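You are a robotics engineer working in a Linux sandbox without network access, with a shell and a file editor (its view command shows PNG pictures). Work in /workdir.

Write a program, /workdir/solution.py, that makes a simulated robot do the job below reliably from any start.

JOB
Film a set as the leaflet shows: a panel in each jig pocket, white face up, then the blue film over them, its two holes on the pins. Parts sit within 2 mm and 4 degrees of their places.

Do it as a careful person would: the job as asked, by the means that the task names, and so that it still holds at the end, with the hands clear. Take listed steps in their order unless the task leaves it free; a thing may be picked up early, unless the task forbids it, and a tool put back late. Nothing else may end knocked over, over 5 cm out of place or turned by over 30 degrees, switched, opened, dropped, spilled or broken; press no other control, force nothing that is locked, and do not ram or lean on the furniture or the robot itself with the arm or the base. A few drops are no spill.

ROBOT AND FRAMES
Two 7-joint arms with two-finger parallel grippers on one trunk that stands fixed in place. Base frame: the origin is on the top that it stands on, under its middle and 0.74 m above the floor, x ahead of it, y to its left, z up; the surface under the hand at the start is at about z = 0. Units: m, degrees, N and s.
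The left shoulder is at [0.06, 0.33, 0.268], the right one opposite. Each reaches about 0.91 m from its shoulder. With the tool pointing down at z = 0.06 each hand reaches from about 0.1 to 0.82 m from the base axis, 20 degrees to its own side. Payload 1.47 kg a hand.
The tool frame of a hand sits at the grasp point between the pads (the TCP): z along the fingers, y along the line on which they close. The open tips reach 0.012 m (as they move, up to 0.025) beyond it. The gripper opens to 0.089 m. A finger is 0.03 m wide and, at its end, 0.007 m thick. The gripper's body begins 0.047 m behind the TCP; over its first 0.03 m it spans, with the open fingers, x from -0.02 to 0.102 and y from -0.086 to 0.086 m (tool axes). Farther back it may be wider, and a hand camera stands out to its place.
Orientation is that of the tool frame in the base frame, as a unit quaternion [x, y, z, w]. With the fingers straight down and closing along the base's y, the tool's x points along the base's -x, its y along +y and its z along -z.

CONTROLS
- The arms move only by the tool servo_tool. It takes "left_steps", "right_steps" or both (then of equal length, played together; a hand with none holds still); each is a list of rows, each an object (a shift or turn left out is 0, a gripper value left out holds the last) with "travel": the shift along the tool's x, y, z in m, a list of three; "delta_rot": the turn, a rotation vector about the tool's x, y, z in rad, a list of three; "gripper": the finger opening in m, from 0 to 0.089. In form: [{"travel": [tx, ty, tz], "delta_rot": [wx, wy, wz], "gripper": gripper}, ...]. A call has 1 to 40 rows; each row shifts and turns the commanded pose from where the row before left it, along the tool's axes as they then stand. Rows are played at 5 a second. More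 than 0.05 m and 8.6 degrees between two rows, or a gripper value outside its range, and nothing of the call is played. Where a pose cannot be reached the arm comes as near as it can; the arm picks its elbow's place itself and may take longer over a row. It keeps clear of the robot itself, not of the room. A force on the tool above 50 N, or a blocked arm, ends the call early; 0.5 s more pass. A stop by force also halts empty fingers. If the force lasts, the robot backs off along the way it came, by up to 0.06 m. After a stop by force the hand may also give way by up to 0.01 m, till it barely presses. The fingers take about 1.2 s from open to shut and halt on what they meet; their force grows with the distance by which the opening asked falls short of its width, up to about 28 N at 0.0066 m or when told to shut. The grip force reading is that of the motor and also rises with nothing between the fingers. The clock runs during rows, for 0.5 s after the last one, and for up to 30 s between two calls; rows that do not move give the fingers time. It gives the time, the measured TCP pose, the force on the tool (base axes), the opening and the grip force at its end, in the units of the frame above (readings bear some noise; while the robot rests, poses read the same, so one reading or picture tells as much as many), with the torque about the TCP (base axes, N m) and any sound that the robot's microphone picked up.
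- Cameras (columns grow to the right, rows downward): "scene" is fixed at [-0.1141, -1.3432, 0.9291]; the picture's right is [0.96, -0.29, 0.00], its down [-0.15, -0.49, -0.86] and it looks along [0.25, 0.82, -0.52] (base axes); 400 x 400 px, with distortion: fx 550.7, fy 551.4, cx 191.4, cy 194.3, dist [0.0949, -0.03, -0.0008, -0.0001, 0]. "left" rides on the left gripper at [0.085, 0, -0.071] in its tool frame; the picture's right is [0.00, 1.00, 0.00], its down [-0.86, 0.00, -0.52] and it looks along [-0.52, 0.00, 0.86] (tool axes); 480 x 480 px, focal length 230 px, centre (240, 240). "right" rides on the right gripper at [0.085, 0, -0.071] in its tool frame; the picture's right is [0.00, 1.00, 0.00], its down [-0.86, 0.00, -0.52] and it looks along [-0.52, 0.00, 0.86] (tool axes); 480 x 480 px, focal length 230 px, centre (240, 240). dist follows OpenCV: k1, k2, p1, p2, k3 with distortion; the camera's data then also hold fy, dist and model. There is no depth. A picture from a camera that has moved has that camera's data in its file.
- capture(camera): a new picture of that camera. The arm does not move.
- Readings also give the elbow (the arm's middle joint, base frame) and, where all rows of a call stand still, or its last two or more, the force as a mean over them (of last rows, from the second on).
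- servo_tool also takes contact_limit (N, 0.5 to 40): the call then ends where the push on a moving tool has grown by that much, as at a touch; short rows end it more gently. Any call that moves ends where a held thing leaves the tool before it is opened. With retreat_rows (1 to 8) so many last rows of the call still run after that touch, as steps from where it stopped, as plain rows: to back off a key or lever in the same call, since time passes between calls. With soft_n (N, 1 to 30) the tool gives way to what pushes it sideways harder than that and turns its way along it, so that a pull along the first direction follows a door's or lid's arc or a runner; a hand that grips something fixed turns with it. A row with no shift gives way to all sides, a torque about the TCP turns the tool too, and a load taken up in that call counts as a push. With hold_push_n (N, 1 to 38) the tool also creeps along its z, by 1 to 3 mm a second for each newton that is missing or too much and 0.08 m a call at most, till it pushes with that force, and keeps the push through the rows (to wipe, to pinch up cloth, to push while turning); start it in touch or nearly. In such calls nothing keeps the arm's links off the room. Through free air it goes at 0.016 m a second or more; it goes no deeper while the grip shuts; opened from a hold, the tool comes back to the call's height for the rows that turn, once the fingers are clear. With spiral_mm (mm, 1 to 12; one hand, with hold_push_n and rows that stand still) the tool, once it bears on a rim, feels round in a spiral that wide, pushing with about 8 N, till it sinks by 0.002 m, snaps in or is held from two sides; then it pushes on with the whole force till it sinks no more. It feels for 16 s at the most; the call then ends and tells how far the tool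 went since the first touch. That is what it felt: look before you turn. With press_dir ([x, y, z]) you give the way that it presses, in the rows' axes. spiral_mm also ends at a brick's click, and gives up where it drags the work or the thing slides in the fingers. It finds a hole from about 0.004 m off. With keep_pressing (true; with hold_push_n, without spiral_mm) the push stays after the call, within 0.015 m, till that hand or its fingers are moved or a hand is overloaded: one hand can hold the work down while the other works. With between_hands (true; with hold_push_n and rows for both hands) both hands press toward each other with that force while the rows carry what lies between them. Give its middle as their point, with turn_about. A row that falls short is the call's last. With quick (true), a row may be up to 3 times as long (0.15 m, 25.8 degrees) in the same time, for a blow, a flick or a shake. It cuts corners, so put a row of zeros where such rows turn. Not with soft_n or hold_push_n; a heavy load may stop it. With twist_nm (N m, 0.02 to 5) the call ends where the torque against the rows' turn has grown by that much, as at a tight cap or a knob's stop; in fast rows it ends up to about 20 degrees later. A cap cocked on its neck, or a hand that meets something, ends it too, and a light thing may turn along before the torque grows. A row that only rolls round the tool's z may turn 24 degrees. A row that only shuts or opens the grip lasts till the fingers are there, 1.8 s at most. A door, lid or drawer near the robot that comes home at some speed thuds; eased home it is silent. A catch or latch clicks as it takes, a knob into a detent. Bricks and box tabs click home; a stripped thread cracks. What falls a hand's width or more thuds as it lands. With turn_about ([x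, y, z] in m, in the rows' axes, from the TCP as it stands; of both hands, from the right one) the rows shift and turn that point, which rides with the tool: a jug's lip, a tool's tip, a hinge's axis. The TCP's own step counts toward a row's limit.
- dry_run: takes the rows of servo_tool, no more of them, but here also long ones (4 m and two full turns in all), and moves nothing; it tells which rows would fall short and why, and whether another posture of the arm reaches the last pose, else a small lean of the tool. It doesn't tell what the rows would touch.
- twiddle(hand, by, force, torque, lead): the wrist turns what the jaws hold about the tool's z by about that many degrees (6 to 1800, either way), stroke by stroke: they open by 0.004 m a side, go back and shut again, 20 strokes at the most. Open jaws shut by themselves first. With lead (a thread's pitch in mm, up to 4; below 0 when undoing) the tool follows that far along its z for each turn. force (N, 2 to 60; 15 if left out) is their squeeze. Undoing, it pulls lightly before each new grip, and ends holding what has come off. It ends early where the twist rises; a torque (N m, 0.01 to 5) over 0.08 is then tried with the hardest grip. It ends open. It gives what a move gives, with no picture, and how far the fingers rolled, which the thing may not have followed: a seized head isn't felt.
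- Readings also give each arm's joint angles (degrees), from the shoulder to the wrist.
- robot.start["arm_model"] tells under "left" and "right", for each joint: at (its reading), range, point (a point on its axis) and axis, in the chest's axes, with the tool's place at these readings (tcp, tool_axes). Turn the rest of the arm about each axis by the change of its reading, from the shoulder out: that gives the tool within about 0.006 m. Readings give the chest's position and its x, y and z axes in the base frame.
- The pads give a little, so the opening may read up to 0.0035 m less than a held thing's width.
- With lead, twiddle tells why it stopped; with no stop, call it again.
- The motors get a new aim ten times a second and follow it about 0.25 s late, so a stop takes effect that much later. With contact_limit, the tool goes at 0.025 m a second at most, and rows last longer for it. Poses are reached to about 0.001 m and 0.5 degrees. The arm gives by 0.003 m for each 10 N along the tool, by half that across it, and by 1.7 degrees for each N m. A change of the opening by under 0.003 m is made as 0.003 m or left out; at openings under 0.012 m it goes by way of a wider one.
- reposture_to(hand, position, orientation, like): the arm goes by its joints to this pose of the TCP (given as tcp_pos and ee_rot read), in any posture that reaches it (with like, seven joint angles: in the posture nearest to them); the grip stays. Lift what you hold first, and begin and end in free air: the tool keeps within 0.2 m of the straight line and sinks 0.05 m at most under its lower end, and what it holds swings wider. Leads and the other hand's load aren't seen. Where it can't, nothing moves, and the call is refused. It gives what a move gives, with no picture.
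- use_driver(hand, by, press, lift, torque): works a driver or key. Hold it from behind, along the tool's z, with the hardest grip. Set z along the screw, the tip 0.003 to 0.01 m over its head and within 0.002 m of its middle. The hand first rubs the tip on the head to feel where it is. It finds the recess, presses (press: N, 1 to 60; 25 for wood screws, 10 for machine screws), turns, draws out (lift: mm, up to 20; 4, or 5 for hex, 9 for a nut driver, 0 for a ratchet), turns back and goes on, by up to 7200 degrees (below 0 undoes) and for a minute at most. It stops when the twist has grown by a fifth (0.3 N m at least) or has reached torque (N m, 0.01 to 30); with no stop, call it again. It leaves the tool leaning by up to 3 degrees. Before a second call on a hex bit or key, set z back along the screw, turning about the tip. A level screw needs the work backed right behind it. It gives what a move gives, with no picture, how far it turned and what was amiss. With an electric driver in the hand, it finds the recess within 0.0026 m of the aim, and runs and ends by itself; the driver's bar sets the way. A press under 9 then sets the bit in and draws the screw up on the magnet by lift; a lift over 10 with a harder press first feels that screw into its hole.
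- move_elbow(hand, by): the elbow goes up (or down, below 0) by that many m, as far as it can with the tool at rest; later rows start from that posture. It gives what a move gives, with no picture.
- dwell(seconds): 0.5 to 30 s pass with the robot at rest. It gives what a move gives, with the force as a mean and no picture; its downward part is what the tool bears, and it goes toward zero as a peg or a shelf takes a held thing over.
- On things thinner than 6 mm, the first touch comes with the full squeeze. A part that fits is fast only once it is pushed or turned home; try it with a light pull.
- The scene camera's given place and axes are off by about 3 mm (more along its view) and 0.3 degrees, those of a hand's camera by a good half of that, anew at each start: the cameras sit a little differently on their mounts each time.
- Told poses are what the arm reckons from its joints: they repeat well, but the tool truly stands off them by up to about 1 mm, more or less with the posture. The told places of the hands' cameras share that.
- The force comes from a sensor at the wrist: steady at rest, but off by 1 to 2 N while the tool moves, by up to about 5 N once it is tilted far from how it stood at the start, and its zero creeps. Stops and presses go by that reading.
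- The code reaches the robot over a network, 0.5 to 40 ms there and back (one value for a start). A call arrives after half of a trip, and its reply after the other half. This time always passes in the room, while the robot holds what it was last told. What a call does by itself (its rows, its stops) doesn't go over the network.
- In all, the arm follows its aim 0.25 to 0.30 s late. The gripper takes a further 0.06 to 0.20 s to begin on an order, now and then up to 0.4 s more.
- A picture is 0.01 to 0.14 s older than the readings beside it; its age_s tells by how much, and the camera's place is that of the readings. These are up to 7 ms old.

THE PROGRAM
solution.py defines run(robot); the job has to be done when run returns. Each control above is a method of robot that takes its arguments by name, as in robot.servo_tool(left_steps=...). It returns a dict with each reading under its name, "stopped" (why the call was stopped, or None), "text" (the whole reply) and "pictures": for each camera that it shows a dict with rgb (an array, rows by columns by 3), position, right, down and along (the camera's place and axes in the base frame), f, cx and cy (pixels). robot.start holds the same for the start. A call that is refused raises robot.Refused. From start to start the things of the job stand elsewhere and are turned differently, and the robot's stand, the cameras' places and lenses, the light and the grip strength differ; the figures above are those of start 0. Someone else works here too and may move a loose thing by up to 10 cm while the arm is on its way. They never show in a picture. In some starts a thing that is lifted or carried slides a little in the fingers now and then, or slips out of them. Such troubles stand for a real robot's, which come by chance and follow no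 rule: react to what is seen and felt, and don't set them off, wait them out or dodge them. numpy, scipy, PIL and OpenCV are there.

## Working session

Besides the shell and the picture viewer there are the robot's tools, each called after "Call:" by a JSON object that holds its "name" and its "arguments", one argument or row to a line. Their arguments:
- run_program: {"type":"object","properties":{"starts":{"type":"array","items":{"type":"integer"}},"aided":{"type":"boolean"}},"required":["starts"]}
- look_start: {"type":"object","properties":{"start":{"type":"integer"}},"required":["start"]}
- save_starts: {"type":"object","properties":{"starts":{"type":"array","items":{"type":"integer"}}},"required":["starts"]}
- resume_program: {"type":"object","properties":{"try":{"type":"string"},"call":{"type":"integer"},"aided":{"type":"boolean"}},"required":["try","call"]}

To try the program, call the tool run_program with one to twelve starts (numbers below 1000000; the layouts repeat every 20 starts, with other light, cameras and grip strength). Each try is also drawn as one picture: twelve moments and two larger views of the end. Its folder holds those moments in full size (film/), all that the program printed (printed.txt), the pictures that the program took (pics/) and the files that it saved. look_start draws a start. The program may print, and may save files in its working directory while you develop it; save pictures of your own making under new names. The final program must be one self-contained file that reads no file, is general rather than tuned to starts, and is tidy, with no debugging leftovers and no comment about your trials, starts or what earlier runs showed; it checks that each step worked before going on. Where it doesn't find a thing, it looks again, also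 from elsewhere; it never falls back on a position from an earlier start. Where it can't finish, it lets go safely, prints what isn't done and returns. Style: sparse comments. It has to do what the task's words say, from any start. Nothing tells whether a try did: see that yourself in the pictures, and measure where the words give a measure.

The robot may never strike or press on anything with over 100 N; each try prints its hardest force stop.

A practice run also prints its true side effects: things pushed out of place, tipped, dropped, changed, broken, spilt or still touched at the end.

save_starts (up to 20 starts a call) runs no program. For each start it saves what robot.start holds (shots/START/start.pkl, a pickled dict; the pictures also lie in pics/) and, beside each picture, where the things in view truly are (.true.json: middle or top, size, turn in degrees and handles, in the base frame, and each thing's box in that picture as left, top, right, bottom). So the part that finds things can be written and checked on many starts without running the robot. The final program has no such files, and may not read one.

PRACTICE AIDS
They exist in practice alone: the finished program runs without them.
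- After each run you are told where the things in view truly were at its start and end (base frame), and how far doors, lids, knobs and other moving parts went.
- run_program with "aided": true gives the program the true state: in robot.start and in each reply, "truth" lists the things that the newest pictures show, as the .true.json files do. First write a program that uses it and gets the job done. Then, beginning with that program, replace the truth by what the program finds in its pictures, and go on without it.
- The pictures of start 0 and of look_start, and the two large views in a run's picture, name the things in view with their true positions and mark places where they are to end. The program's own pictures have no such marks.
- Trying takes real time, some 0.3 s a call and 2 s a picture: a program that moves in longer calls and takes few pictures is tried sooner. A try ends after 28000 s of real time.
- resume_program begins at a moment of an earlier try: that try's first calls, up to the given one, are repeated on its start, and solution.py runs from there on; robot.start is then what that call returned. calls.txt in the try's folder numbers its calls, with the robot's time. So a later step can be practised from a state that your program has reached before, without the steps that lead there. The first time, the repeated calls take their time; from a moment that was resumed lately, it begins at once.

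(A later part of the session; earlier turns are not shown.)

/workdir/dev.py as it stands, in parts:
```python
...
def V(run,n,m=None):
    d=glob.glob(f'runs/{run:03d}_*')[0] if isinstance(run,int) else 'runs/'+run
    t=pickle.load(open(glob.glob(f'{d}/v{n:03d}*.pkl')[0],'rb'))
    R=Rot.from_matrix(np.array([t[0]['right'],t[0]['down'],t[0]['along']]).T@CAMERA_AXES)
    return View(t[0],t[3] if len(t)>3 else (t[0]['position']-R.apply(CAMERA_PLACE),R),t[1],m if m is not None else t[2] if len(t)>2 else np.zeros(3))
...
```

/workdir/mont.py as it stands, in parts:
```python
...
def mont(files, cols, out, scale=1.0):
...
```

```bash
cd /workdir && cut -c1-200 runs/022_start14/log.txt | head -75; cat mont.py
```

```text
  [view] v000_left_find_jig t=16
jig 0.7703877 [250. -20.   0.   0.]
  [view] v001_right_locate t=23
film 0.92 [ 412. -360.    5.   82.] [ 410.62 -360.59    3.89   82.24]
  [view] v002_right_calibrate t=26
cal [251.01 -19.55  -0.89  -0.12]
  [view] v003_right_calibrate t=29
cal [249.85 -18.37  -1.19  -0.18]
mount [-1.16  0.28 -1.  ] [249.85 -19.54]
  [view] v004_right_find_pin t=32
pin [250.38 -20.01  -0.15  -0.17]
  [view] v005_left_calibrate t=40
cal [250.93 -18.66   1.72   0.  ]
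  [view] v006_left_calibrate t=44
cal [250.94 -20.18   1.66   0.02]
mount [ 0.76 -1.2   1.41] [250.18 -19.42]
  [view] v007_left_find_pin t=46
pin [250.57 -20.22  -0.25  -0.04]
  [view] v008_left_survey t=51
  [view] v009_left_survey t=54
seated [False, False, False, False, False, False] [array([319., 295.,  15.,   4.]), array([317., 200.,  15.,   0.]), array([253., 298.,  15.,   0.]), array([254., 200.,  15.,   4.]), array([190., 299.
choose [317. 200.  15.   0.] Grip(hand='left', yaw=90, pitch=20, width=0.038, cost=0) [0.3, 0.8, 3.3, 4.0, 6.2, 24.5, 8.3, 6.3]
  [view] v010_left_take t=59
panel [316.68 199.58  15.     0.  ] -> [316.81 199.81  15.05  -0.4   -0.08  -0.25]
  down [ 0.49 -1.25  0.44] [-0.1 -0.2  0.6]
  [view] v011_left_seat t=66
  no fit in hand
  [view] v012_left_seat t=70
  no fit in hand
  [view] v013_left_seat t=71
  held [  -7.98   -0.32   20.97  -89.66    0.16 -159.71] off [ 0.85 -0.57] [ 0.   -0.38  0.58] jig [250.09 -19.46   0.05  -0.02]
  [view] v014_left_seat t=73
  held [  -8.04   -0.05   21.12  -89.85    0.13 -159.59] off [0.   0.04] [0.14 0.36 0.05] jig [250.03 -19.33  -0.06  -0.01]
  touch [-0.6   0.3   0.12]
  [view] v015_left_seat t=79
  placed (array([-0.6 ,  0.28, -0.18]), array([-0.01,  0.4 ,  0.14])) True
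choose [254. 200.  15.   4.] Grip(hand='left', yaw=-90, pitch=20, width=0.038, cost=0.5) [7.2, 0.6, 3.1, 3.1, 6.0, 27.5, 6.3, 6.0]
  [view] v016_left_take t=89
panel [254.34 200.2   15.     4.24] -> [254.61 199.62  15.71   4.25   0.36   0.75]
  down [-0.13 -0.39 -0.93] [0.2 0.6 0.1]
  [view] v017_left_seat t=97
  no fit in hand
  [view] v018_left_seat t=98
  no fit in hand
  [view] v019_left_seat t=101
  no fit in hand
  [view] v020_left_seat t=104
  no fit in hand
  touch [-0.04 -0.98  1.11]
  [view] v021_left_seat t=109
  placed (array([ 0.06, -0.36,  0.1 ]), array([ 0.03, -0.24,  0.27])) True
choose [185. 197.  15.   0.] Grip(hand='left', yaw=-90, pitch=20, width=0.038, cost=0.5) [25.3, 1.7, 4.1, 3.0, 6.0, 28.0, 6.0, 6.0]
  [view] v022_left_take t=112
panel [185.18 196.58  15.     0.  ] -> [185.16 196.12  15.27  -0.63   0.42   0.23]
  down [-0.06 -0.09 -0.38] [ 0.1  0.5 -0.2]
  [view] v023_left_seat t=120
  no fit in hand
  [view] v024_left_seat t=123
  no fit in hand
  [view] v025_left_seat t=126
  no fit in hand
  [view] v026_left_seat t=127
  no fit in hand
  touch [-0.11 -0.16  0.17]
  [view] v027_left_seat t=133
  placed (array([-0.09,  0.85,  0.77]), array([-0.57,  0.69,  0.22])) False
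  [view] v028_left_survey t=141
  [view] v029_left_survey t=143
seated [np.True_, np.True_, np.False_, False, False, False] [array([250.,  27.,  15.,  -1.]), array([319., 295.,  15.,   3.]), array([253., 297.,  15.,  -1.]), array([190., 299.,  15.,   0.])]
choose [250.  27.  15.  -1.] Grip(hand='left', yaw=90, pitch=20, width=0.038, cost=0) [0.0, 0.5, 3.0, 3.0, 6.0, 6.0, 6.0, 6.0]
  [view] v030_left_take t=147
panel [250.19  27.04  15.27  -0.54   0.57  -0.42] -> None
  [view] v031_left_survey t=148
  [view] v032_left_survey t=151
seated [np.True_, np.True_, np.False_, False, False, False] [array([250.,  27.,  16.,  -1.]), array([319., 296.,  15.,   3.]), array([253., 298.,  15.,   0.]), array([190., 299.,  15.,  -1.])]
import cv2, numpy as np, sys
def mont(files, cols, out, scale=1.0):
    ims=[cv2.imread(f) if isinstance(f,str) else f for f in files]
    h=max(i.shape[0] for i in ims); w=max(i.shape[1] for i in ims)
    rows=(len(ims)+cols-1)//cols
    M=np.zeros((rows*h,cols*w,3),np.uint8)
    for k,i in enumerate(ims):
        M[k//cols*h:k//cols*h+i.shape[0],k%cols*w:k%cols*w+i.shape[1]]=i
    if scale!=1: M=cv2.resize(M,None,fx=scale,fy=scale,interpolation=cv2.INTER_CUBIC if scale>1 else cv2.INTER_AREA)
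    cv2.imwrite(out,M)
if __name__=='__main__':
    mont(sys.argv[4:],int(sys.argv[2]),sys.argv[1],float(sys.argv[3]))
```

```bash
cd /workdir && cut -c1-170 runs/022_start19/log.txt | grep -v '\[view\].*\(look_down\|reach_tab\|calib\)' | head -120
```

```text
  [view] v000_left_find_jig t=15
jig 0.8587458 [252. -72.   0.   0.]
  [view] v001_right_locate t=22
film 0.02 [ 100. -592.    5.  -90.] None
  [view] v002_right_locate t=25
film 0.79 [ -12. -540.    5.   54.] [ -13.71 -538.82    2.27   55.74]
cal [250.09 -71.1   -1.02   0.05]
cal [251.52 -71.13  -0.93   0.05]
mount [ 0.73 -0.4  -1.13] [250.82 -70.41]
  [view] v005_right_find_pin t=35
pin [249.41 -70.    -0.87   0.17]
cal [251.83 -69.62   0.48  -0.07]
cal [251.27 -71.65   0.17   0.07]
mount [ 1.29 -0.8   0.11] [250.53 -70.36]
  [view] v008_left_find_pin t=52
pin [250.58 -70.55  -0.09  -0.04]
  [view] v009_left_survey t=58
  [view] v010_left_survey t=60
seated [False, False, False, False, False, False] [array([329., 245.,  15.,   2.]), array([318., 150.,  15.,   0.]), array([261., 155.,  15.,  -3.]), array([249., 254.,  
choose [318. 150.  15.   0.] Grip(hand='left', yaw=90, pitch=20, width=0.038, cost=0) [0.2, 0.7, 3.2, 3.2, 6.2, 12.5, 6.2, 6.3]
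  [view] v011_left_take t=64
panel [317.53 149.64  15.     0.  ] -> [317.31 148.97  15.31  -0.47  -0.36  -0.19]
  down [ 0.19 -0.41  0.18] [0.5 0.1 0.5]
  [view] v012_left_seat t=73
  held [  -6.98   -0.17   20.47  -89.81    0.09 -160.04] off [ 0.35 -1.02] [-0.   -0.53  0.17] jig [250.35 -70.02  -0.06  -0.02]
  [view] v013_left_seat t=74
  held [  -7.71   -0.17   20.61  -90.14   -0.25 -159.73] off [0.18 0.22] [0.12 0.3  0.08] jig [250.64 -69.53  -0.02  -0.06]
  touch [-0.45  0.01  0.83]
  [view] v014_left_seat t=79
  placed (array([-1.04,  0.04,  2.48]), array([ -0.04, -10.83,   0.74])) False
  [view] v015_left_survey t=81
  [view] v016_left_survey t=83
seated [np.False_, False, False, False, False, False] [array([305., -23.,  16.,  -0.]), array([329., 244.,  15.,   2.]), array([261., 155.,  15.,  -3.]), array([250., 253
choose [305. -23.  16.  -0.] Grip(hand='left', yaw=90, pitch=20, width=0.038, cost=0) [0.1, 0.6, 3.1, 3.1, 6.1, 6.1, 6.1, 6.1]
  [view] v017_left_take t=87
panel [305.33 -22.8   15.84  -0.33  -0.2    0.55] -> [305.73 -24.93  23.08   0.2   -0.62   0.99]
  [view] v018_left_take t=88
panel [305.73 -24.93  23.08   0.2 ] -> [305.42 -23.96  18.39   0.03 -11.5   -0.01]
  down [-0.33 -0.08  0.23] [0.5 0.2 0.3]
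  [view] v019_left_survey t=98
  [view] v020_left_survey t=100
seated [np.False_, False, False, False, False, False] [array([306., -24.,  18.,  -0.]), array([329., 246.,  15.,   0.]), array([261., 156.,  15.,  -3.]), array([250., 254
choose [306. -24.  18.  -0.] Grip(hand='left', yaw=-90, pitch=20, width=0.038, cost=0.5) [3.1, 0.6, 3.1, 3.1, 6.1, 6.1, 6.1, 6.1]
  [view] v021_left_take t=108
panel [306.43 -23.82  17.67  -0.07   0.35  -0.75] -> [306.74 -23.73  15.72   0.06  -0.26   0.2 ]
  down [-0.34  0.07 -0.24] [0.1 0.2 0.5]
  [view] v022_left_seat t=116
  no fit in hand
  [view] v023_left_seat t=116
  no fit in hand
  [view] v024_left_seat t=117
  no fit in hand
  [view] v025_left_seat t=118
  no fit in hand
  touch [ 0.01 -0.38  0.72]
  [view] v026_left_seat t=124
  placed (array([-0.3 ,  0.42,  0.46]), array([ 0.16, -0.47, -0.1 ])) True
choose [261. 156.  15.  -3.] Grip(hand='left', yaw=-90, pitch=20, width=0.038, cost=0.5) [2.1, 0.6, 3.1, 3.1, 6.0, 19.5, 6.0, 6.0]
  [view] v027_left_take t=125
panel [261.36 155.7   15.    -2.68] -> [261.04 153.92  15.03  -2.63  -0.22   0.57]
  down [0.28 0.02 0.06] [0.2 0.5 0.7]
  [view] v028_left_seat t=134
  no fit in hand
  [view] v029_left_seat t=137
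  no fit in hand
  [view] v030_left_seat t=139
  no fit in hand
  [view] v031_left_seat t=140
  no fit in hand
  touch [-0.22 -0.14  0.43]
  [view] v032_left_seat t=145
  placed (array([ 0.28, -0.3 , -0.29]), array([ 0.28, -0.4 , -0.19])) True
choose [177. 150.  15.   8.] Grip(hand='left', yaw=-90, pitch=20, width=0.038, cost=0.5) [21.9, 0.5, 3.0, 3.0, 6.0, 9.7, 6.0, 6.0]
  [view] v033_left_take t=147
panel [177.08 149.67  15.     7.85] -> [176.44 148.56  15.79   7.81  -0.34   0.81]
  down [ 0.53 -0.62 -0.  ] [0.1 0.1 0.4]
  [view] v034_left_seat t=155
  no fit in hand
  [view] v035_left_seat t=157
  no fit in hand
  [view] v036_left_seat t=158
  no fit in hand
  [view] v037_left_seat t=158
  no fit in hand
  touch [ 0.44 -0.72  2.59]
  [view] v038_left_seat t=163
  placed (array([-0.16,  0.33,  1.17]), array([-0.32, -0.22,  0.08])) True
choose [250. 254.  15.  -2.] Grip(hand='left', yaw=-90, pitch=20, width=0.038, cost=0.5) [7.3, 0.8, 4.5, 6.5, 6.0, 62.5, 8.2, 6.0]
  [view] v039_left_take t=165
panel [249.85 253.97  15.    -1.74] -> [249.58 252.51  14.46  -1.67  -0.09   0.37]
  down [0.92 0.03 0.72] [0.4 0.  0.9]
  [view] v040_left_seat t=174
  no fit in hand
  [view] v041_left_seat t=176
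  no fit in hand
  [view] v042_left_seat t=177
  no fit in hand
  [view] v043_left_seat t=178
  no fit in hand
  touch [-0.75 -0.16  3.56]
  [view] v044_left_seat t=182
  placed (array([ 0.03, -0.24, -0.05]), array([-0.17, -0.38,  0.36])) True
choose [187. 248.  15.  -2.] Grip(hand='right', yaw=90, pitch=20, width=0.038, cost=3) [27.4, 10.4, 8.4, 4.9, 7.8, 53.4, 7.9, 6.7]
  [short] right [186.92 248.11 330.7 ] 215.6 29.7 (row 24: joint 1 at its end (1 is at the shoulder); short by 0.011 m and 1.0 degrees) [175.7, -35.8, -89.6, 86.4, -28.3,
  [short] right [186.92 248.11  63.  ] 342.3 29.3 (row 1: joint 1 at its end (1 is at the shoulder); short by 0.036 m and 3.0 degrees) [175.2, -35.8, -89.0, 87.2, -28.8, 
  [view] v045_right_take t=201
panel [186.91 247.87  15.    -2.44] -> [188.43 244.88  17.15  -2.94   0.22  -0.04]
  [view] v046_left_survey t=212
  [view] v047_left_survey t=214
seated [np.True_, np.True_, np.True_, np.True_, False, False] [array([329., 245.,  15.,   2.]), array([187., 247.,  15.,  -3.])]
choose [329. 245.  15.   2.] Grip(hand='left', yaw=90, pitch=20, width=0.038, cost=0) [0.4, 0.9, 3.4, 9.1, 6.4, 33.7, 15.5, 6.6]
  [view] v048_left_take t=217
panel [329.42 244.55  15.     1.51] -> [328.39 244.12  14.73   1.67  -0.48  -0.15]
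  down [ 0.32  0.04 -0.05] [ 0.5 -0.4  0.2]
  [view] v049_left_seat t=227
  held [  -6.63   -0.02   22.3   -90.06   -0.23 -156.99] off [ 1.27 -1.52] [0.09 0.09 3.3 ] jig [250.53 -69.54   0.31   0.02]
  [view] v050_left_seat t=228
  held [  -7.35   -0.24   23.87  -89.91    0.17 -155.95] off [0.26 0.21] [ 0.03 -0.43  1.13] jig [250.69 -69.43  -0.14   0.01]
  touch [ 0.1  -0.26  0.77]
  [view] v051_left_seat t=234
```

```bash
cd /workdir && cut -c1-170 runs/022_start19/log.txt | grep -v '\[view\].*\(look_down\|reach_tab\|calib\)' | tail -n +121 | head -70; python -c "
from dev import *
ims=[V('022_start14',n).rgb[:,:,::-1] for n in (11,12,13,17,18,21)]
mont(ims,3,'v/a.png')
"
```

```text
  placed (array([-0.2 ,  0.16,  3.01]), array([  0.05, -11.46,   0.33])) False
  [view] v052_left_survey t=236
  [view] v053_left_survey t=238
seated [np.True_, np.True_, np.True_, np.True_, np.False_, False] [array([195., -23.,  16.,   0.]), array([186., 248.,  15.,  -3.])]
choose [195. -23.  16.   0.] Grip(hand='left', yaw=90, pitch=20, width=0.038, cost=0) [0.0, 0.5, 3.0, 3.0, 6.0, 6.0, 6.0, 6.0]
  [view] v054_left_take t=242
panel [195.49 -23.1   15.53   0.1    0.19   0.06] -> [194.45 -22.96  17.94   0.18 -10.    -0.02]
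  down [-0.91 -0.57  0.47] [ 0.2 -0.2  0.7]
  [view] v055_left_survey t=252
  [view] v056_left_survey t=254
seated [np.True_, False, np.True_, np.True_, np.False_, False] [array([197., -24.,  20.,   0.]), array([ 307., -116.,   15.,    0.]), array([187., 247.,  15.,  -3.])]
choose [ 307. -116.   15.    0.] Grip(hand='left', yaw=90, pitch=20, width=0.038, cost=0) [0.1, 0.6, 3.1, 3.1, 6.1, 6.2, 6.1, 8.1]
  [view] v057_left_take t=258
panel [ 307.05 -116.47   15.      0.  ] -> [ 306.28 -118.41   24.48    0.     -0.34    0.67]
  [view] v058_left_take t=259
panel [ 306.28 -118.41   24.48    0.  ] -> [ 306.5  -117.23   18.77    0.13  -12.67    0.13]
  down [-0.38 -0.05  0.74] [ 0.5 -0.4  0.5]
  [view] v059_left_survey t=269
  [view] v060_left_survey t=271
seated [np.True_, False, np.True_, np.True_, np.False_, False] [array([197., -24.,  20.,   0.]), array([ 307., -116.,   15.,    0.]), array([187., 247.,  15.,  -3.])]
choose [ 307. -116.   15.    0.] Grip(hand='left', yaw=-90, pitch=20, width=0.038, cost=0.5) [3.1, 0.6, 3.1, 3.1, 6.1, 6.2, 6.1, 8.1]
  [view] v061_left_take t=279
panel [ 306.58 -116.05   15.      0.  ] -> [ 306.77 -117.63   15.02    0.15   -0.42   -0.04]
  down [0.13 0.56 0.26] [-0.1  0.1  0.6]
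  [view] v062_left_seat t=286
  no fit in hand
  [view] v063_left_seat t=289
  no fit in hand
  [view] v064_left_seat t=290
  no fit in hand
  [view] v065_left_seat t=291
  no fit in hand
  touch [-0.47 -0.27 -0.28]
  [view] v066_left_seat t=297
  placed (array([-0.44, -0.31, -0.2 ]), array([ 0.05, -0.48, -0.3 ])) True
choose [197. -24.  20.   0.] Grip(hand='left', yaw=-90, pitch=20, width=0.038, cost=0.5) [3.0, 0.5, 3.0, 3.0, 6.0, 6.0, 6.0, 6.0]
  [view] v067_left_take t=299
panel [196.81 -24.02  19.93   0.19   1.69  -0.66] -> [194.39 -23.28  15.66   0.09   0.23   0.11]
  down [ 0.91 -0.29 -0.08] [0.  0.2 0.9]
  [view] v068_left_seat t=306
  no fit in hand
  [view] v069_left_seat t=309
  no fit in hand
  [view] v070_left_seat t=313
  no fit in hand
  [view] v071_left_seat t=313
  no fit in hand
  touch [0.05 0.18 2.16]
  [view] v072_left_seat t=318
  placed (array([0.06, 0.27, 0.58]), array([ 0.3 , -0.49,  0.01])) True
choose [187. 247.  15.  -3.] Grip(hand='right', yaw=180, pitch=45, width=0.077, cost=6) [27.2, 10.2, 17.1, 7.8, 7.8, 53.3, 7.8, 6.6]
  [short] right [185.57 247.14  63.  ] 219.6 0.2 (row 2: the arm would meet the other arm; short by 0.029 m and 0.0 degrees) [61.0, 30.2, 45.4, 84.5, -63.3, 93.2, 115.8]
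  [view] v073_right_take t=337
panel [186.79 247.08  15.    -2.73] -> [187.13 246.15  10.58  -2.76  -0.38  -0.74]
  [view] v074_left_survey t=348
  [view] v075_left_survey t=350
seated [np.False_, np.True_, np.True_, np.True_, np.True_, False] [array([307., -23.,  14.,  -0.]), array([187., 248.,  15.,  -3.])]
choose [307. -23.  14.  -0.] Grip(hand='left', yaw=-90, pitch=20, width=0.038, cost=0.5) [3.1, 0.6, 3.1, 3.1, 6.1, 6.2, 6.1, 6.2]
  [view] v076_left_take t=359
panel [306.9  -23.18  14.22  -0.1   -3.67  -0.1 ] -> [305.87 -23.95  15.49   0.16  -0.43  -0.04]
  down [-0.37  0.28 -0.2 ] [-0.2  0.1  1. ]
  [view] v077_left_seat t=366
  no fit in hand
  [view] v078_left_seat t=367
  no fit in hand
  [view] v079_left_seat t=368
  no fit in hand
  [view] v080_left_seat t=369
  no fit in hand
  touch [-0.06  0.31  1.59]
```

View /workdir/v/a.png

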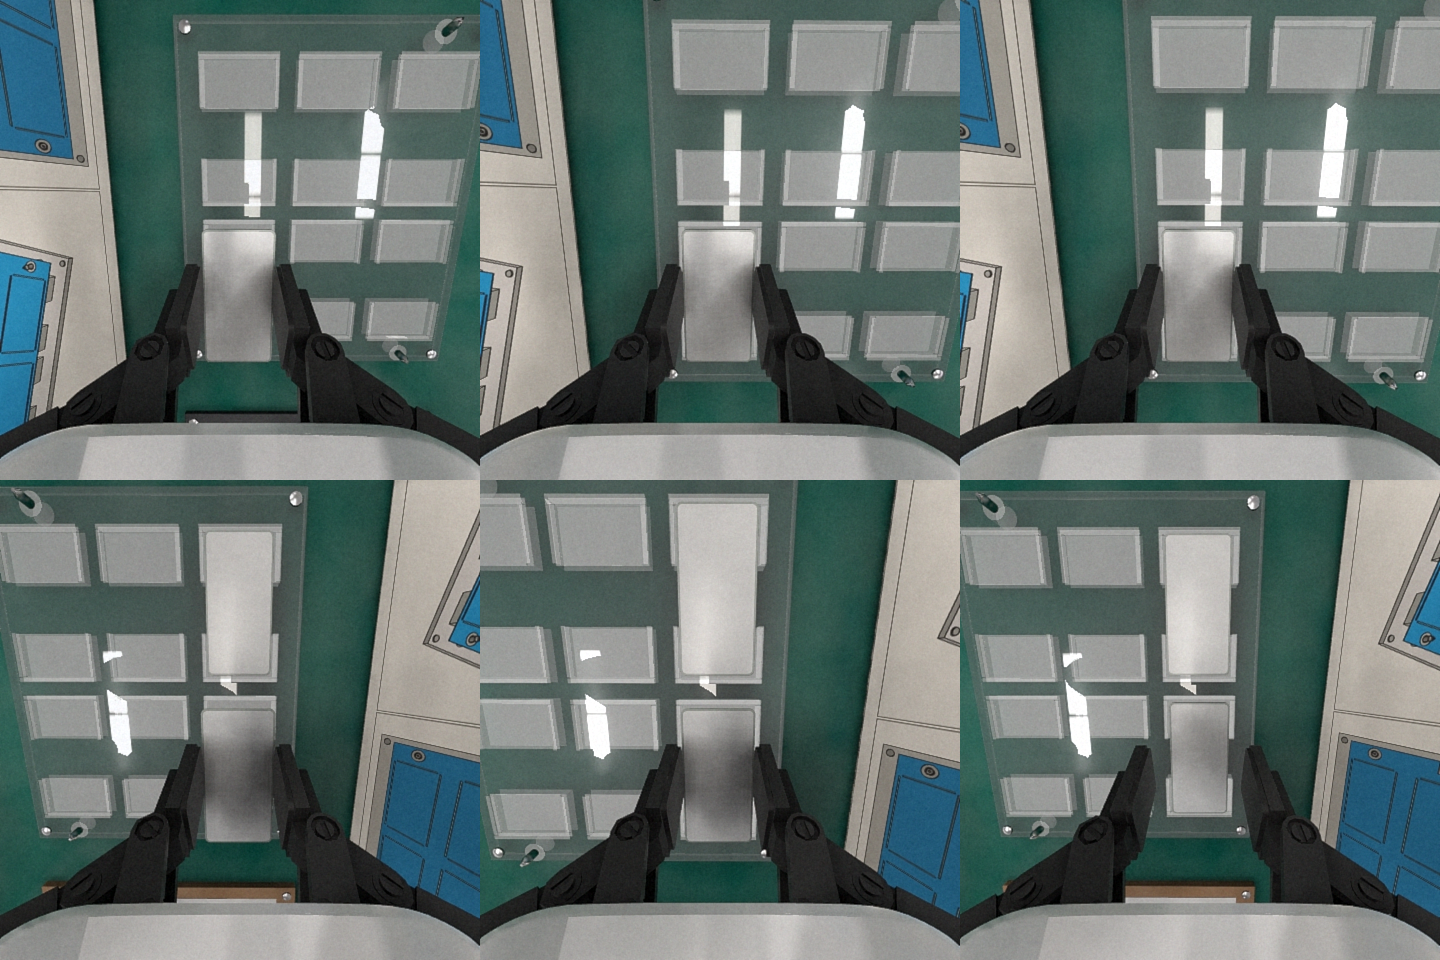

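```bash
cd /workdir && cut -c1-170 runs/022_start19/log.txt | grep -v '\[view\].*\(look_down\|reach_tab\|calib\)' | tail -n +191 | head -70; python -c "
from dev import *
ims=[V('022_start19',n).rgb[:,:,::-1] for n in (14,17,51,54,55,57)]
mont(ims,3,'v/a.png')
"
```

```text
  [view] v081_left_seat t=374
  placed (array([0.3 , 0.6 , 0.17]), array([-0.29, -0.06, -0.36])) True
choose [187. 248.  15.  -3.] Grip(hand='left', yaw=0, pitch=45, width=0.077, cost=6) [27.2, 10.3, 17.1, 7.9, 7.9, 53.9, 7.9, 9.7]
  [short] left [187.96 247.67  63.  ] 246.7 0.2 (row 1: the arm would meet the robot's body; short by 0.035 m and 0.0 degrees) [-47.3, 110.5, 133.4, 131.0, -16.3, 127.3, 
  [view] v082_left_take t=388
panel [186.74 247.73  15.    -2.86] -> [186.85 246.18  10.73  -2.84   7.71   0.32]
  [view] v083_left_survey t=392
  [view] v084_left_survey t=394
seated [np.True_, np.True_, np.True_, np.True_, np.True_, False] [array([187., 248.,  15.,  -3.])]
choose [187. 248.  15.  -3.] Grip(hand='right', yaw=0, pitch=45, width=0.077, cost=6) [27.4, 10.4, 17.2, 8.0, 10.9, 53.7, 7.9, 9.7]
  [view] v085_right_take t=405
panel [186.66 247.9   15.    -2.68] -> [186.29 245.43  14.39  -3.27   0.61   0.14]
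  down [ 0.09 -0.06 -0.83] [ 0.  -0.6 -0.2]
  [view] v086_left_survey t=429
  [view] v087_left_survey t=432
seated [np.True_, np.True_, np.True_, np.True_, np.True_, False] [array([266., 242.,  15.,  -3.])]
choose [266. 242.  15.  -3.] Grip(hand='left', yaw=-90, pitch=20, width=0.038, cost=0.5) [3.9, 0.5, 11.8, 5.8, 6.0, 55.3, 7.9, 6.0]
  [view] v088_left_take t=441
panel [266.25 242.46  15.    -2.86] -> [266.37 240.98  14.65  -3.07   0.16  -0.58]
  down [ 0.64 -0.34 -0.67] [-0.3  0.   1. ]
  [view] v089_left_seat t=450
  held [ -6.51   0.15  19.37  90.08  -0.27 160.26] off [1.24 0.08] [0.06 0.11 0.29] jig [250.16 -71.26   0.66   0.01]
  [view] v090_left_seat t=452
  held [ -6.36   0.3   19.43  90.09  -0.2  160.29] off [-0.03 -0.52] [0.03 0.04 0.32] jig [250.29 -70.51   0.55  -0.  ]
  touch [ 0.28 -0.03  1.31]
  [view] v091_left_seat t=457
  placed (array([0.16, 0.23, 0.58]), array([-0.26,  0.4 , -0.02])) True
  [view] v092_left_survey t=465
seated [np.True_, np.True_, np.True_, np.True_, np.True_, np.True_] []
  [view] v093_right_locate t=474
film 0.9 [ -13.71 -538.82    5.     54.  ] [ -13.27 -538.84    1.79   55.91]
  strain 180.16089323571717
  plans [(2.4, -1, 0, [271.0, 170.0, 10.0, -12.0])]
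  end right [  74.51 -598.25    1.79   55.91] [  74.32 -598.01    0.31   56.03]
  end right [  74.32 -598.01    0.31   56.03] [  73.79 -598.2     0.77   56.1 ]
  touch [-0.09 -0.9  23.63] [-0.3  0.1  0.9]
  laid 0.0008 [-0.2 -0.3  0.6] [ 0.41 -0.06 32.4 ]
  [view] v096_left_locate t=544
film 0.89 [270.53 169.64   5.   -14.  ] [270.13 171.46  19.81 -12.22]
  strain 1.3142406646585911
  end left [292.55 275.06  19.81 -12.22] [290.53 272.41  14.99 -12.29]
  end left [290.53 272.41  14.99 -12.29] [291.09 272.39  14.5  -12.22]
  touch [ 0.61  0.01 22.1 ] [0.3 0.3 1.6]
  end right [247.7   67.86  19.81 -12.22] [246.16  64.1   10.32 -12.28]
  end right [246.16  64.1   10.32 -12.28] [246.4   64.05   8.28 -12.3 ]
  touch [ 0.5   0.35 21.92] [-0.3 -0.1  1.1]
  lift [(0.0013, array([-1.7,  0.7,  1. ])), (0.0013, array([ 1.1, -0.4,  0.3]))]
  lift [(0.0013, array([-1. ,  0.2,  0.7])), (0.0008, array([ 0.8, -0.1,  0.3]))]
  [short] left [250.53  32.39 109.  ] 101.8 5.2 stopped in row 10 (right hand): the held thing left the tool; the commanded pose is now th [-64.2, 72.6, 110.0, 156.6, -65
  [short] right [ 250.53 -173.11  109.  ] 102.6 4.9 stopped in row 10 (right hand): the held thing left the tool; the commanded pose is now th [-3.2, -32.1, 59.4, 154.7, 
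  lift [(0.0008, array([0.4, 0.8, 0.7])), (0.0, array([-0.6, -0.1,  0.5]))]
  laid 0.0013 [-0.1 -1.8  1.4] [ -3.07 -14.63  46.5 ]
  [view] v101_left_locate t=619
film 0.87 [274.53 173.64   5.   -10.  ] [277.02 169.12 -18.15  -9.05]
  strain 0.8781726240945895
  end left [293.69 273.8  -18.15  -9.05] None
  end left [293.69 273.8  -18.15  -9.05] None
  [short] left [293.69 273.8   91.85] 34.4 11.9 (row 1: the arm would meet the robot's body; short by 0.017 m and 6.0 degrees) [-104.3, 71.5, 103.3, 167.6, -73.1, 74.8, -
  end left [293.69 273.8  -18.15  -9.05] None
  end left [293.69 273.8  -18.15  -9.05] [290.13 265.39   7.41  -7.63]
  touch [ 0.27 -0.49 27.19] [-0.7  1.2  2.1]
  end right [260.35  64.44 -18.15  -9.05] [263.45  73.82 -18.06  -7.28]
  end right [263.45  73.82 -18.06  -7.28] [261.72  72.65  14.26  -7.59]
  touch [ 0.28  0.25 17.74] [ 0.1 -0.4  1.4]
  lift [(0.0013, array([2.5, 0.3, 1.1])), (0.0013, array([-2.7,  0. ,  0.6]))]
  lift [(0.0013, array([2.5, 0.2, 0.8])), (0.0013, array([-2.6,  0.1,  0.3]))]
  lift [(0.0013, array([3.3, 0.8, 0.8])), (0.0013, array([-3.5, -0.3,  0.5]))]
  [view] v108_left_see_ring t=666
  ring left [-4.54  0.86 44.39] [-7.89  0.86  0.  ] 0.5500042259710147
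  [view] v109_right_see_ring t=666
```

View /workdir/v/a.png

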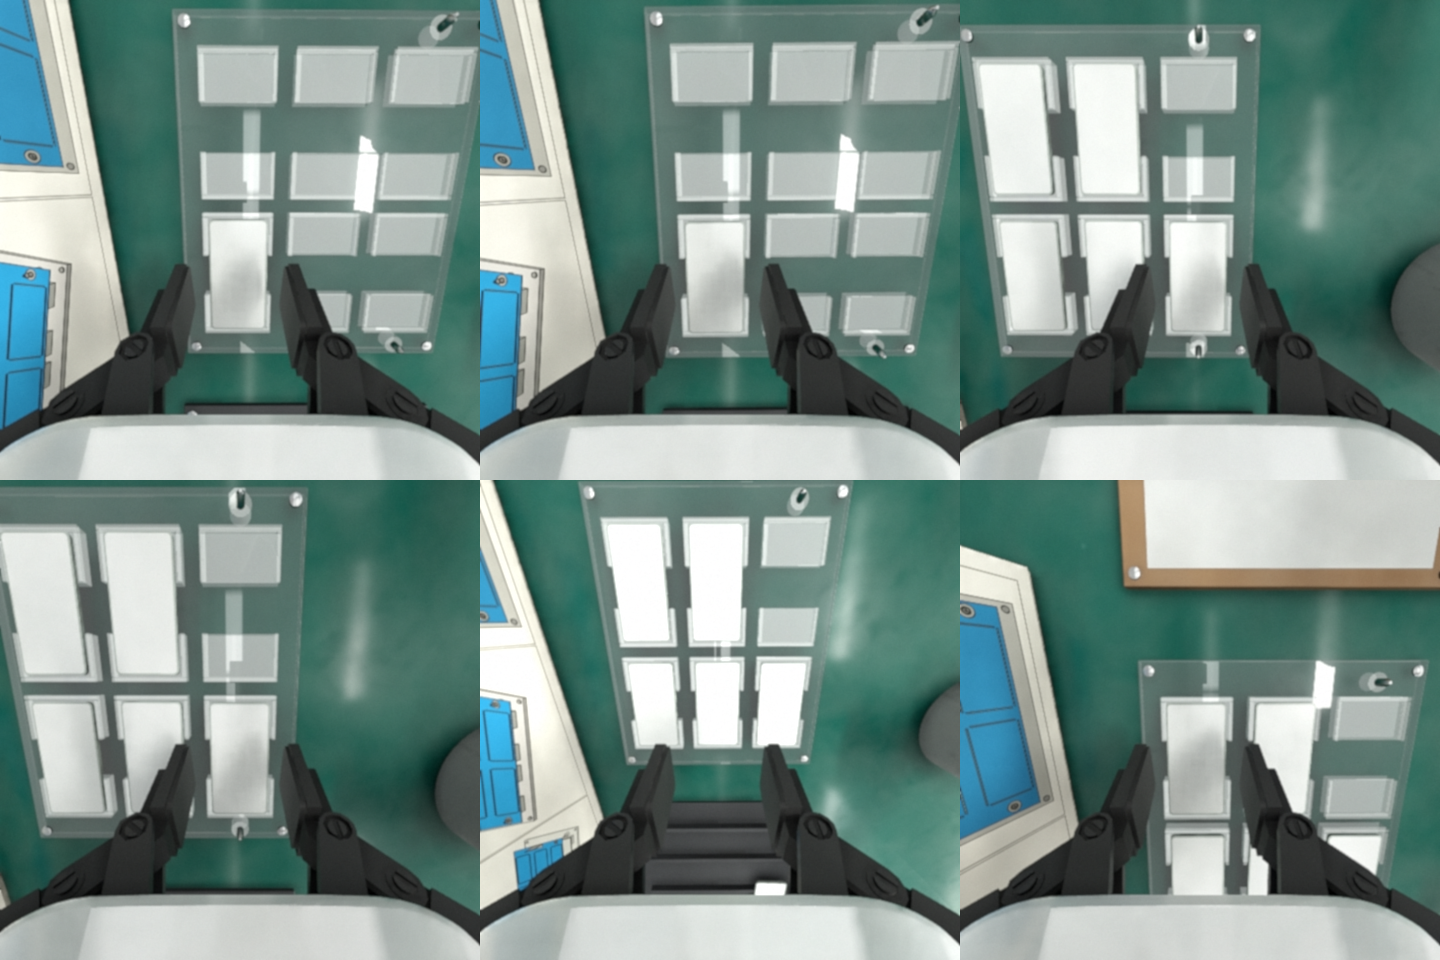

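```bash
cd /workdir && cut -c1-170 runs/022_start19/log.txt | tail -22; python -c "
from dev import *
def crop(v,box=(185,200,295,350),s=5):
    return cv2.resize(v.rgb[box[1]:box[3],box[0]:box[2],::-1],None,fx=s,fy=s,interpolation=cv2.INTER_CUBIC)
ims=[crop(V('022_start19',n)) for n in (14,51)]+[crop(V('022_start14',21))]
mont(ims,3,'v/a.png')
v=V('022_start19',14)
for r in (230,240,270,300,320): print(r, v.grey[r,198:222].astype(int), v.grey[r,258:282].astype(int))
"
```

```text
  end right [263.45  73.82 -18.06  -7.28] [261.72  72.65  14.26  -7.59]
  touch [ 0.28  0.25 17.74] [ 0.1 -0.4  1.4]
  lift [(0.0013, array([2.5, 0.3, 1.1])), (0.0013, array([-2.7,  0. ,  0.6]))]
  lift [(0.0013, array([2.5, 0.2, 0.8])), (0.0013, array([-2.6,  0.1,  0.3]))]
  lift [(0.0013, array([3.3, 0.8, 0.8])), (0.0013, array([-3.5, -0.3,  0.5]))]
  [view] v108_left_see_ring t=666
  ring left [-4.54  0.86 44.39] [-7.89  0.86  0.  ] 0.5500042259710147
  [view] v109_right_see_ring t=666
  ring right [-1.36  0.09 45.17] [-5.46  0.09  0.  ] 0.5500042259710147
  [view] v110_left_see_ring t=669
  ring left [ 3.04  0.96 44.73] [-0.18  0.96  0.  ] 0.2000239472414284
  [view] v111_right_see_ring t=669
  ring right [ 3.94  0.66 44.78] [-0.15  0.66  0.  ] 0.2000239472414284
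  pull 0.30002852538899294
  pull 1.3000352165065623
  [view] v112_left_see_ring t=675
  pin left (array([-0.63,  0.15, 19.67]), np.float64(0.008)) -0.799964431275961
  [view] v113_right_see_ring t=675
  pin right (array([-0.96, -0.21, 19.2 ]), np.float64(-0.006)) -0.799964431275961
  [short] left [259.18  34.34  44.  ] 5.0 0.1  [-36.1, 62.4, 90.5, 145.5, -73.0, 67.8, -73.9]
  [view] v114_left_on_pins t=686
  check [array([-0.13,  0.68, -0.  ]), array([ 0.68,  0.49, -0.  ])]
230 [ 87  86  84  99 142 185 207 214 216 207 189 193 217 231 233 234 233 234 235 234 234 234 236 236] [246 246 248 248 248 248 246 236 217 201 189 193 205 198 163 115  88  86  85  86  86  87  87  85]
240 [ 86  85  84  90 127 177 205 214 216 209 190 186 205 225 233 233 234 235 233 233 233 233 233 235] [243 243 245 245 245 245 245 232 208 194 194 205 209 193 149 101  82  82  82  83  84  84  84  83]
270 [ 85  87  86  85  84  84  83  84  81  80  87 122 171 207 221 226 227 225 226 226 224 223 220 219] [207 211 216 222 225 228 219 199 167 121  87  80  79  81  81  82  83  84  83  83  83  84  84  85]
300 [ 84  85  85  84  84  96 139 184 205 211 209 193 167 164 180 190 190 190 191 192 191 189 188 188] [206 212 215 218 222 220 206 188 181 189 200 191 154 107  84  82  82  83  83  84  83  78  72  70]
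320 [ 85  84  83  83  82  87 118 164 196 210 213 204 182 159 165 182 188 190 189 189 189 188 190 191] [224 226 226 228 228 216 194 179 187 201 200 173 126  91  84  84  85  85  84  83  85  85  86  82]
```

View /workdir/v/a.png

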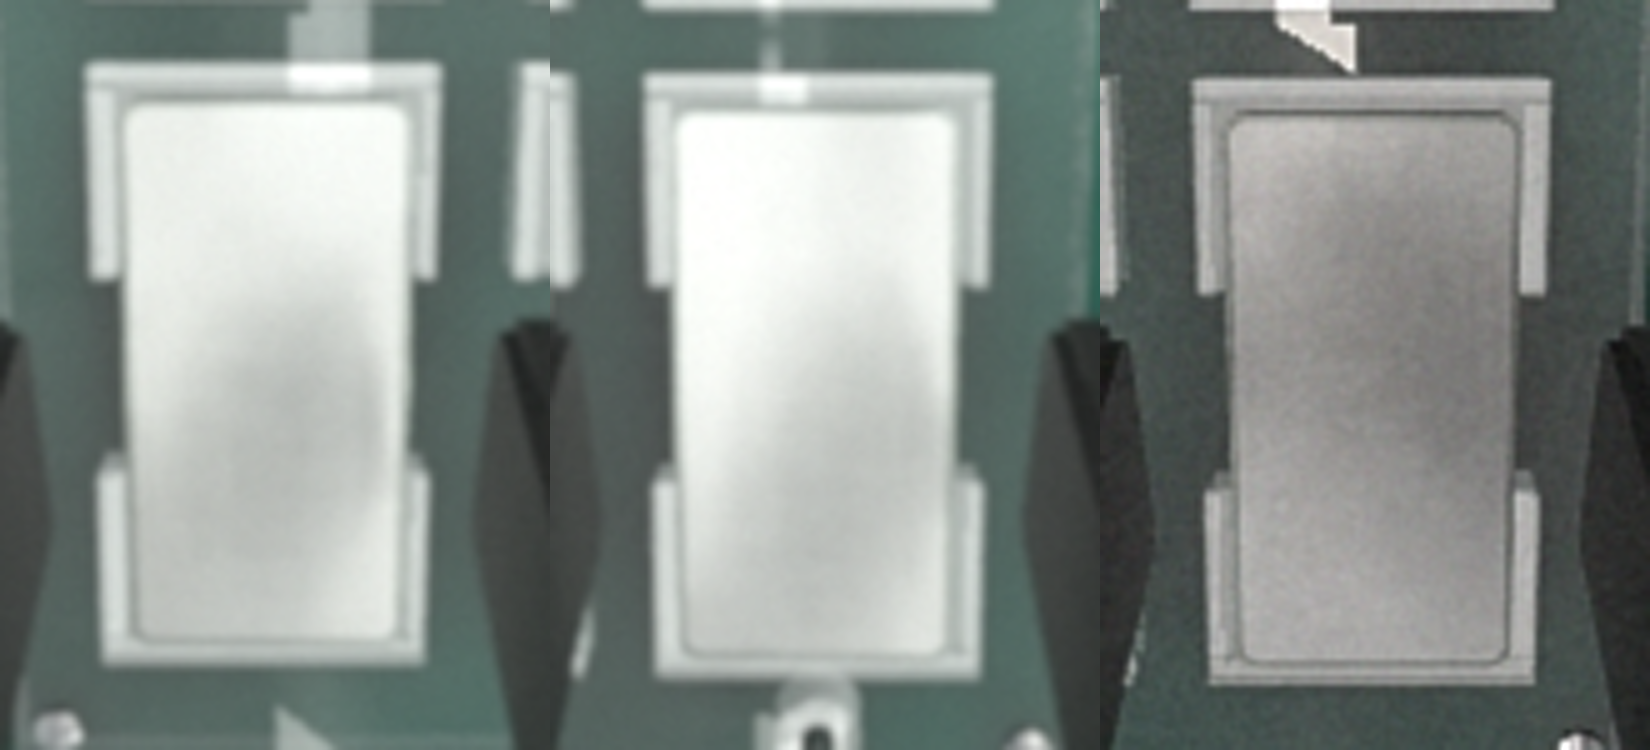

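```bash
cd /workdir && ls runs/022_start19 | tail -32 | tr '\n' ' '; ls runs/022_start19/film; python -c "
from dev import *
ims=[V('022_start19',n).rgb[:,:,::-1] for n in (92,96,100,101,109,114)]
mont(ims,3,'v/a.png')
"
```

```text
v083_left_survey.pkl v084_left_survey.pkl v085_right_take.pkl v086_left_survey.pkl v087_left_survey.pkl v088_left_take.pkl v089_left_seat.pkl v090_left_seat.pkl v091_left_seat.pkl v092_left_survey.pkl v093_right_locate.pkl v094_right_reach_tab.pkl v095_right_reach_tab.pkl v096_left_locate.pkl v097_left_reach_tab.pkl v098_left_reach_tab.pkl v099_right_reach_tab.pkl v100_right_reach_tab.pkl v101_left_locate.pkl v102_left_reach_tab.pkl v103_left_reach_tab.pkl v104_left_reach_tab.pkl v105_left_reach_tab.pkl v106_right_reach_tab.pkl v107_right_reach_tab.pkl v108_left_see_ring.pkl v109_right_see_ring.pkl v110_left_see_ring.pkl v111_right_see_ring.pkl v112_left_see_ring.pkl v113_right_see_ring.pkl v114_left_on_pins.pkl 00_0s.png
01_29s.png
02_65s.png
03_88s.png
04_125s.png
05_161s.png
06_224s.png
07_277s.png
08_387s.png
09_481s.png
10_634s.png
11_693s.png
```

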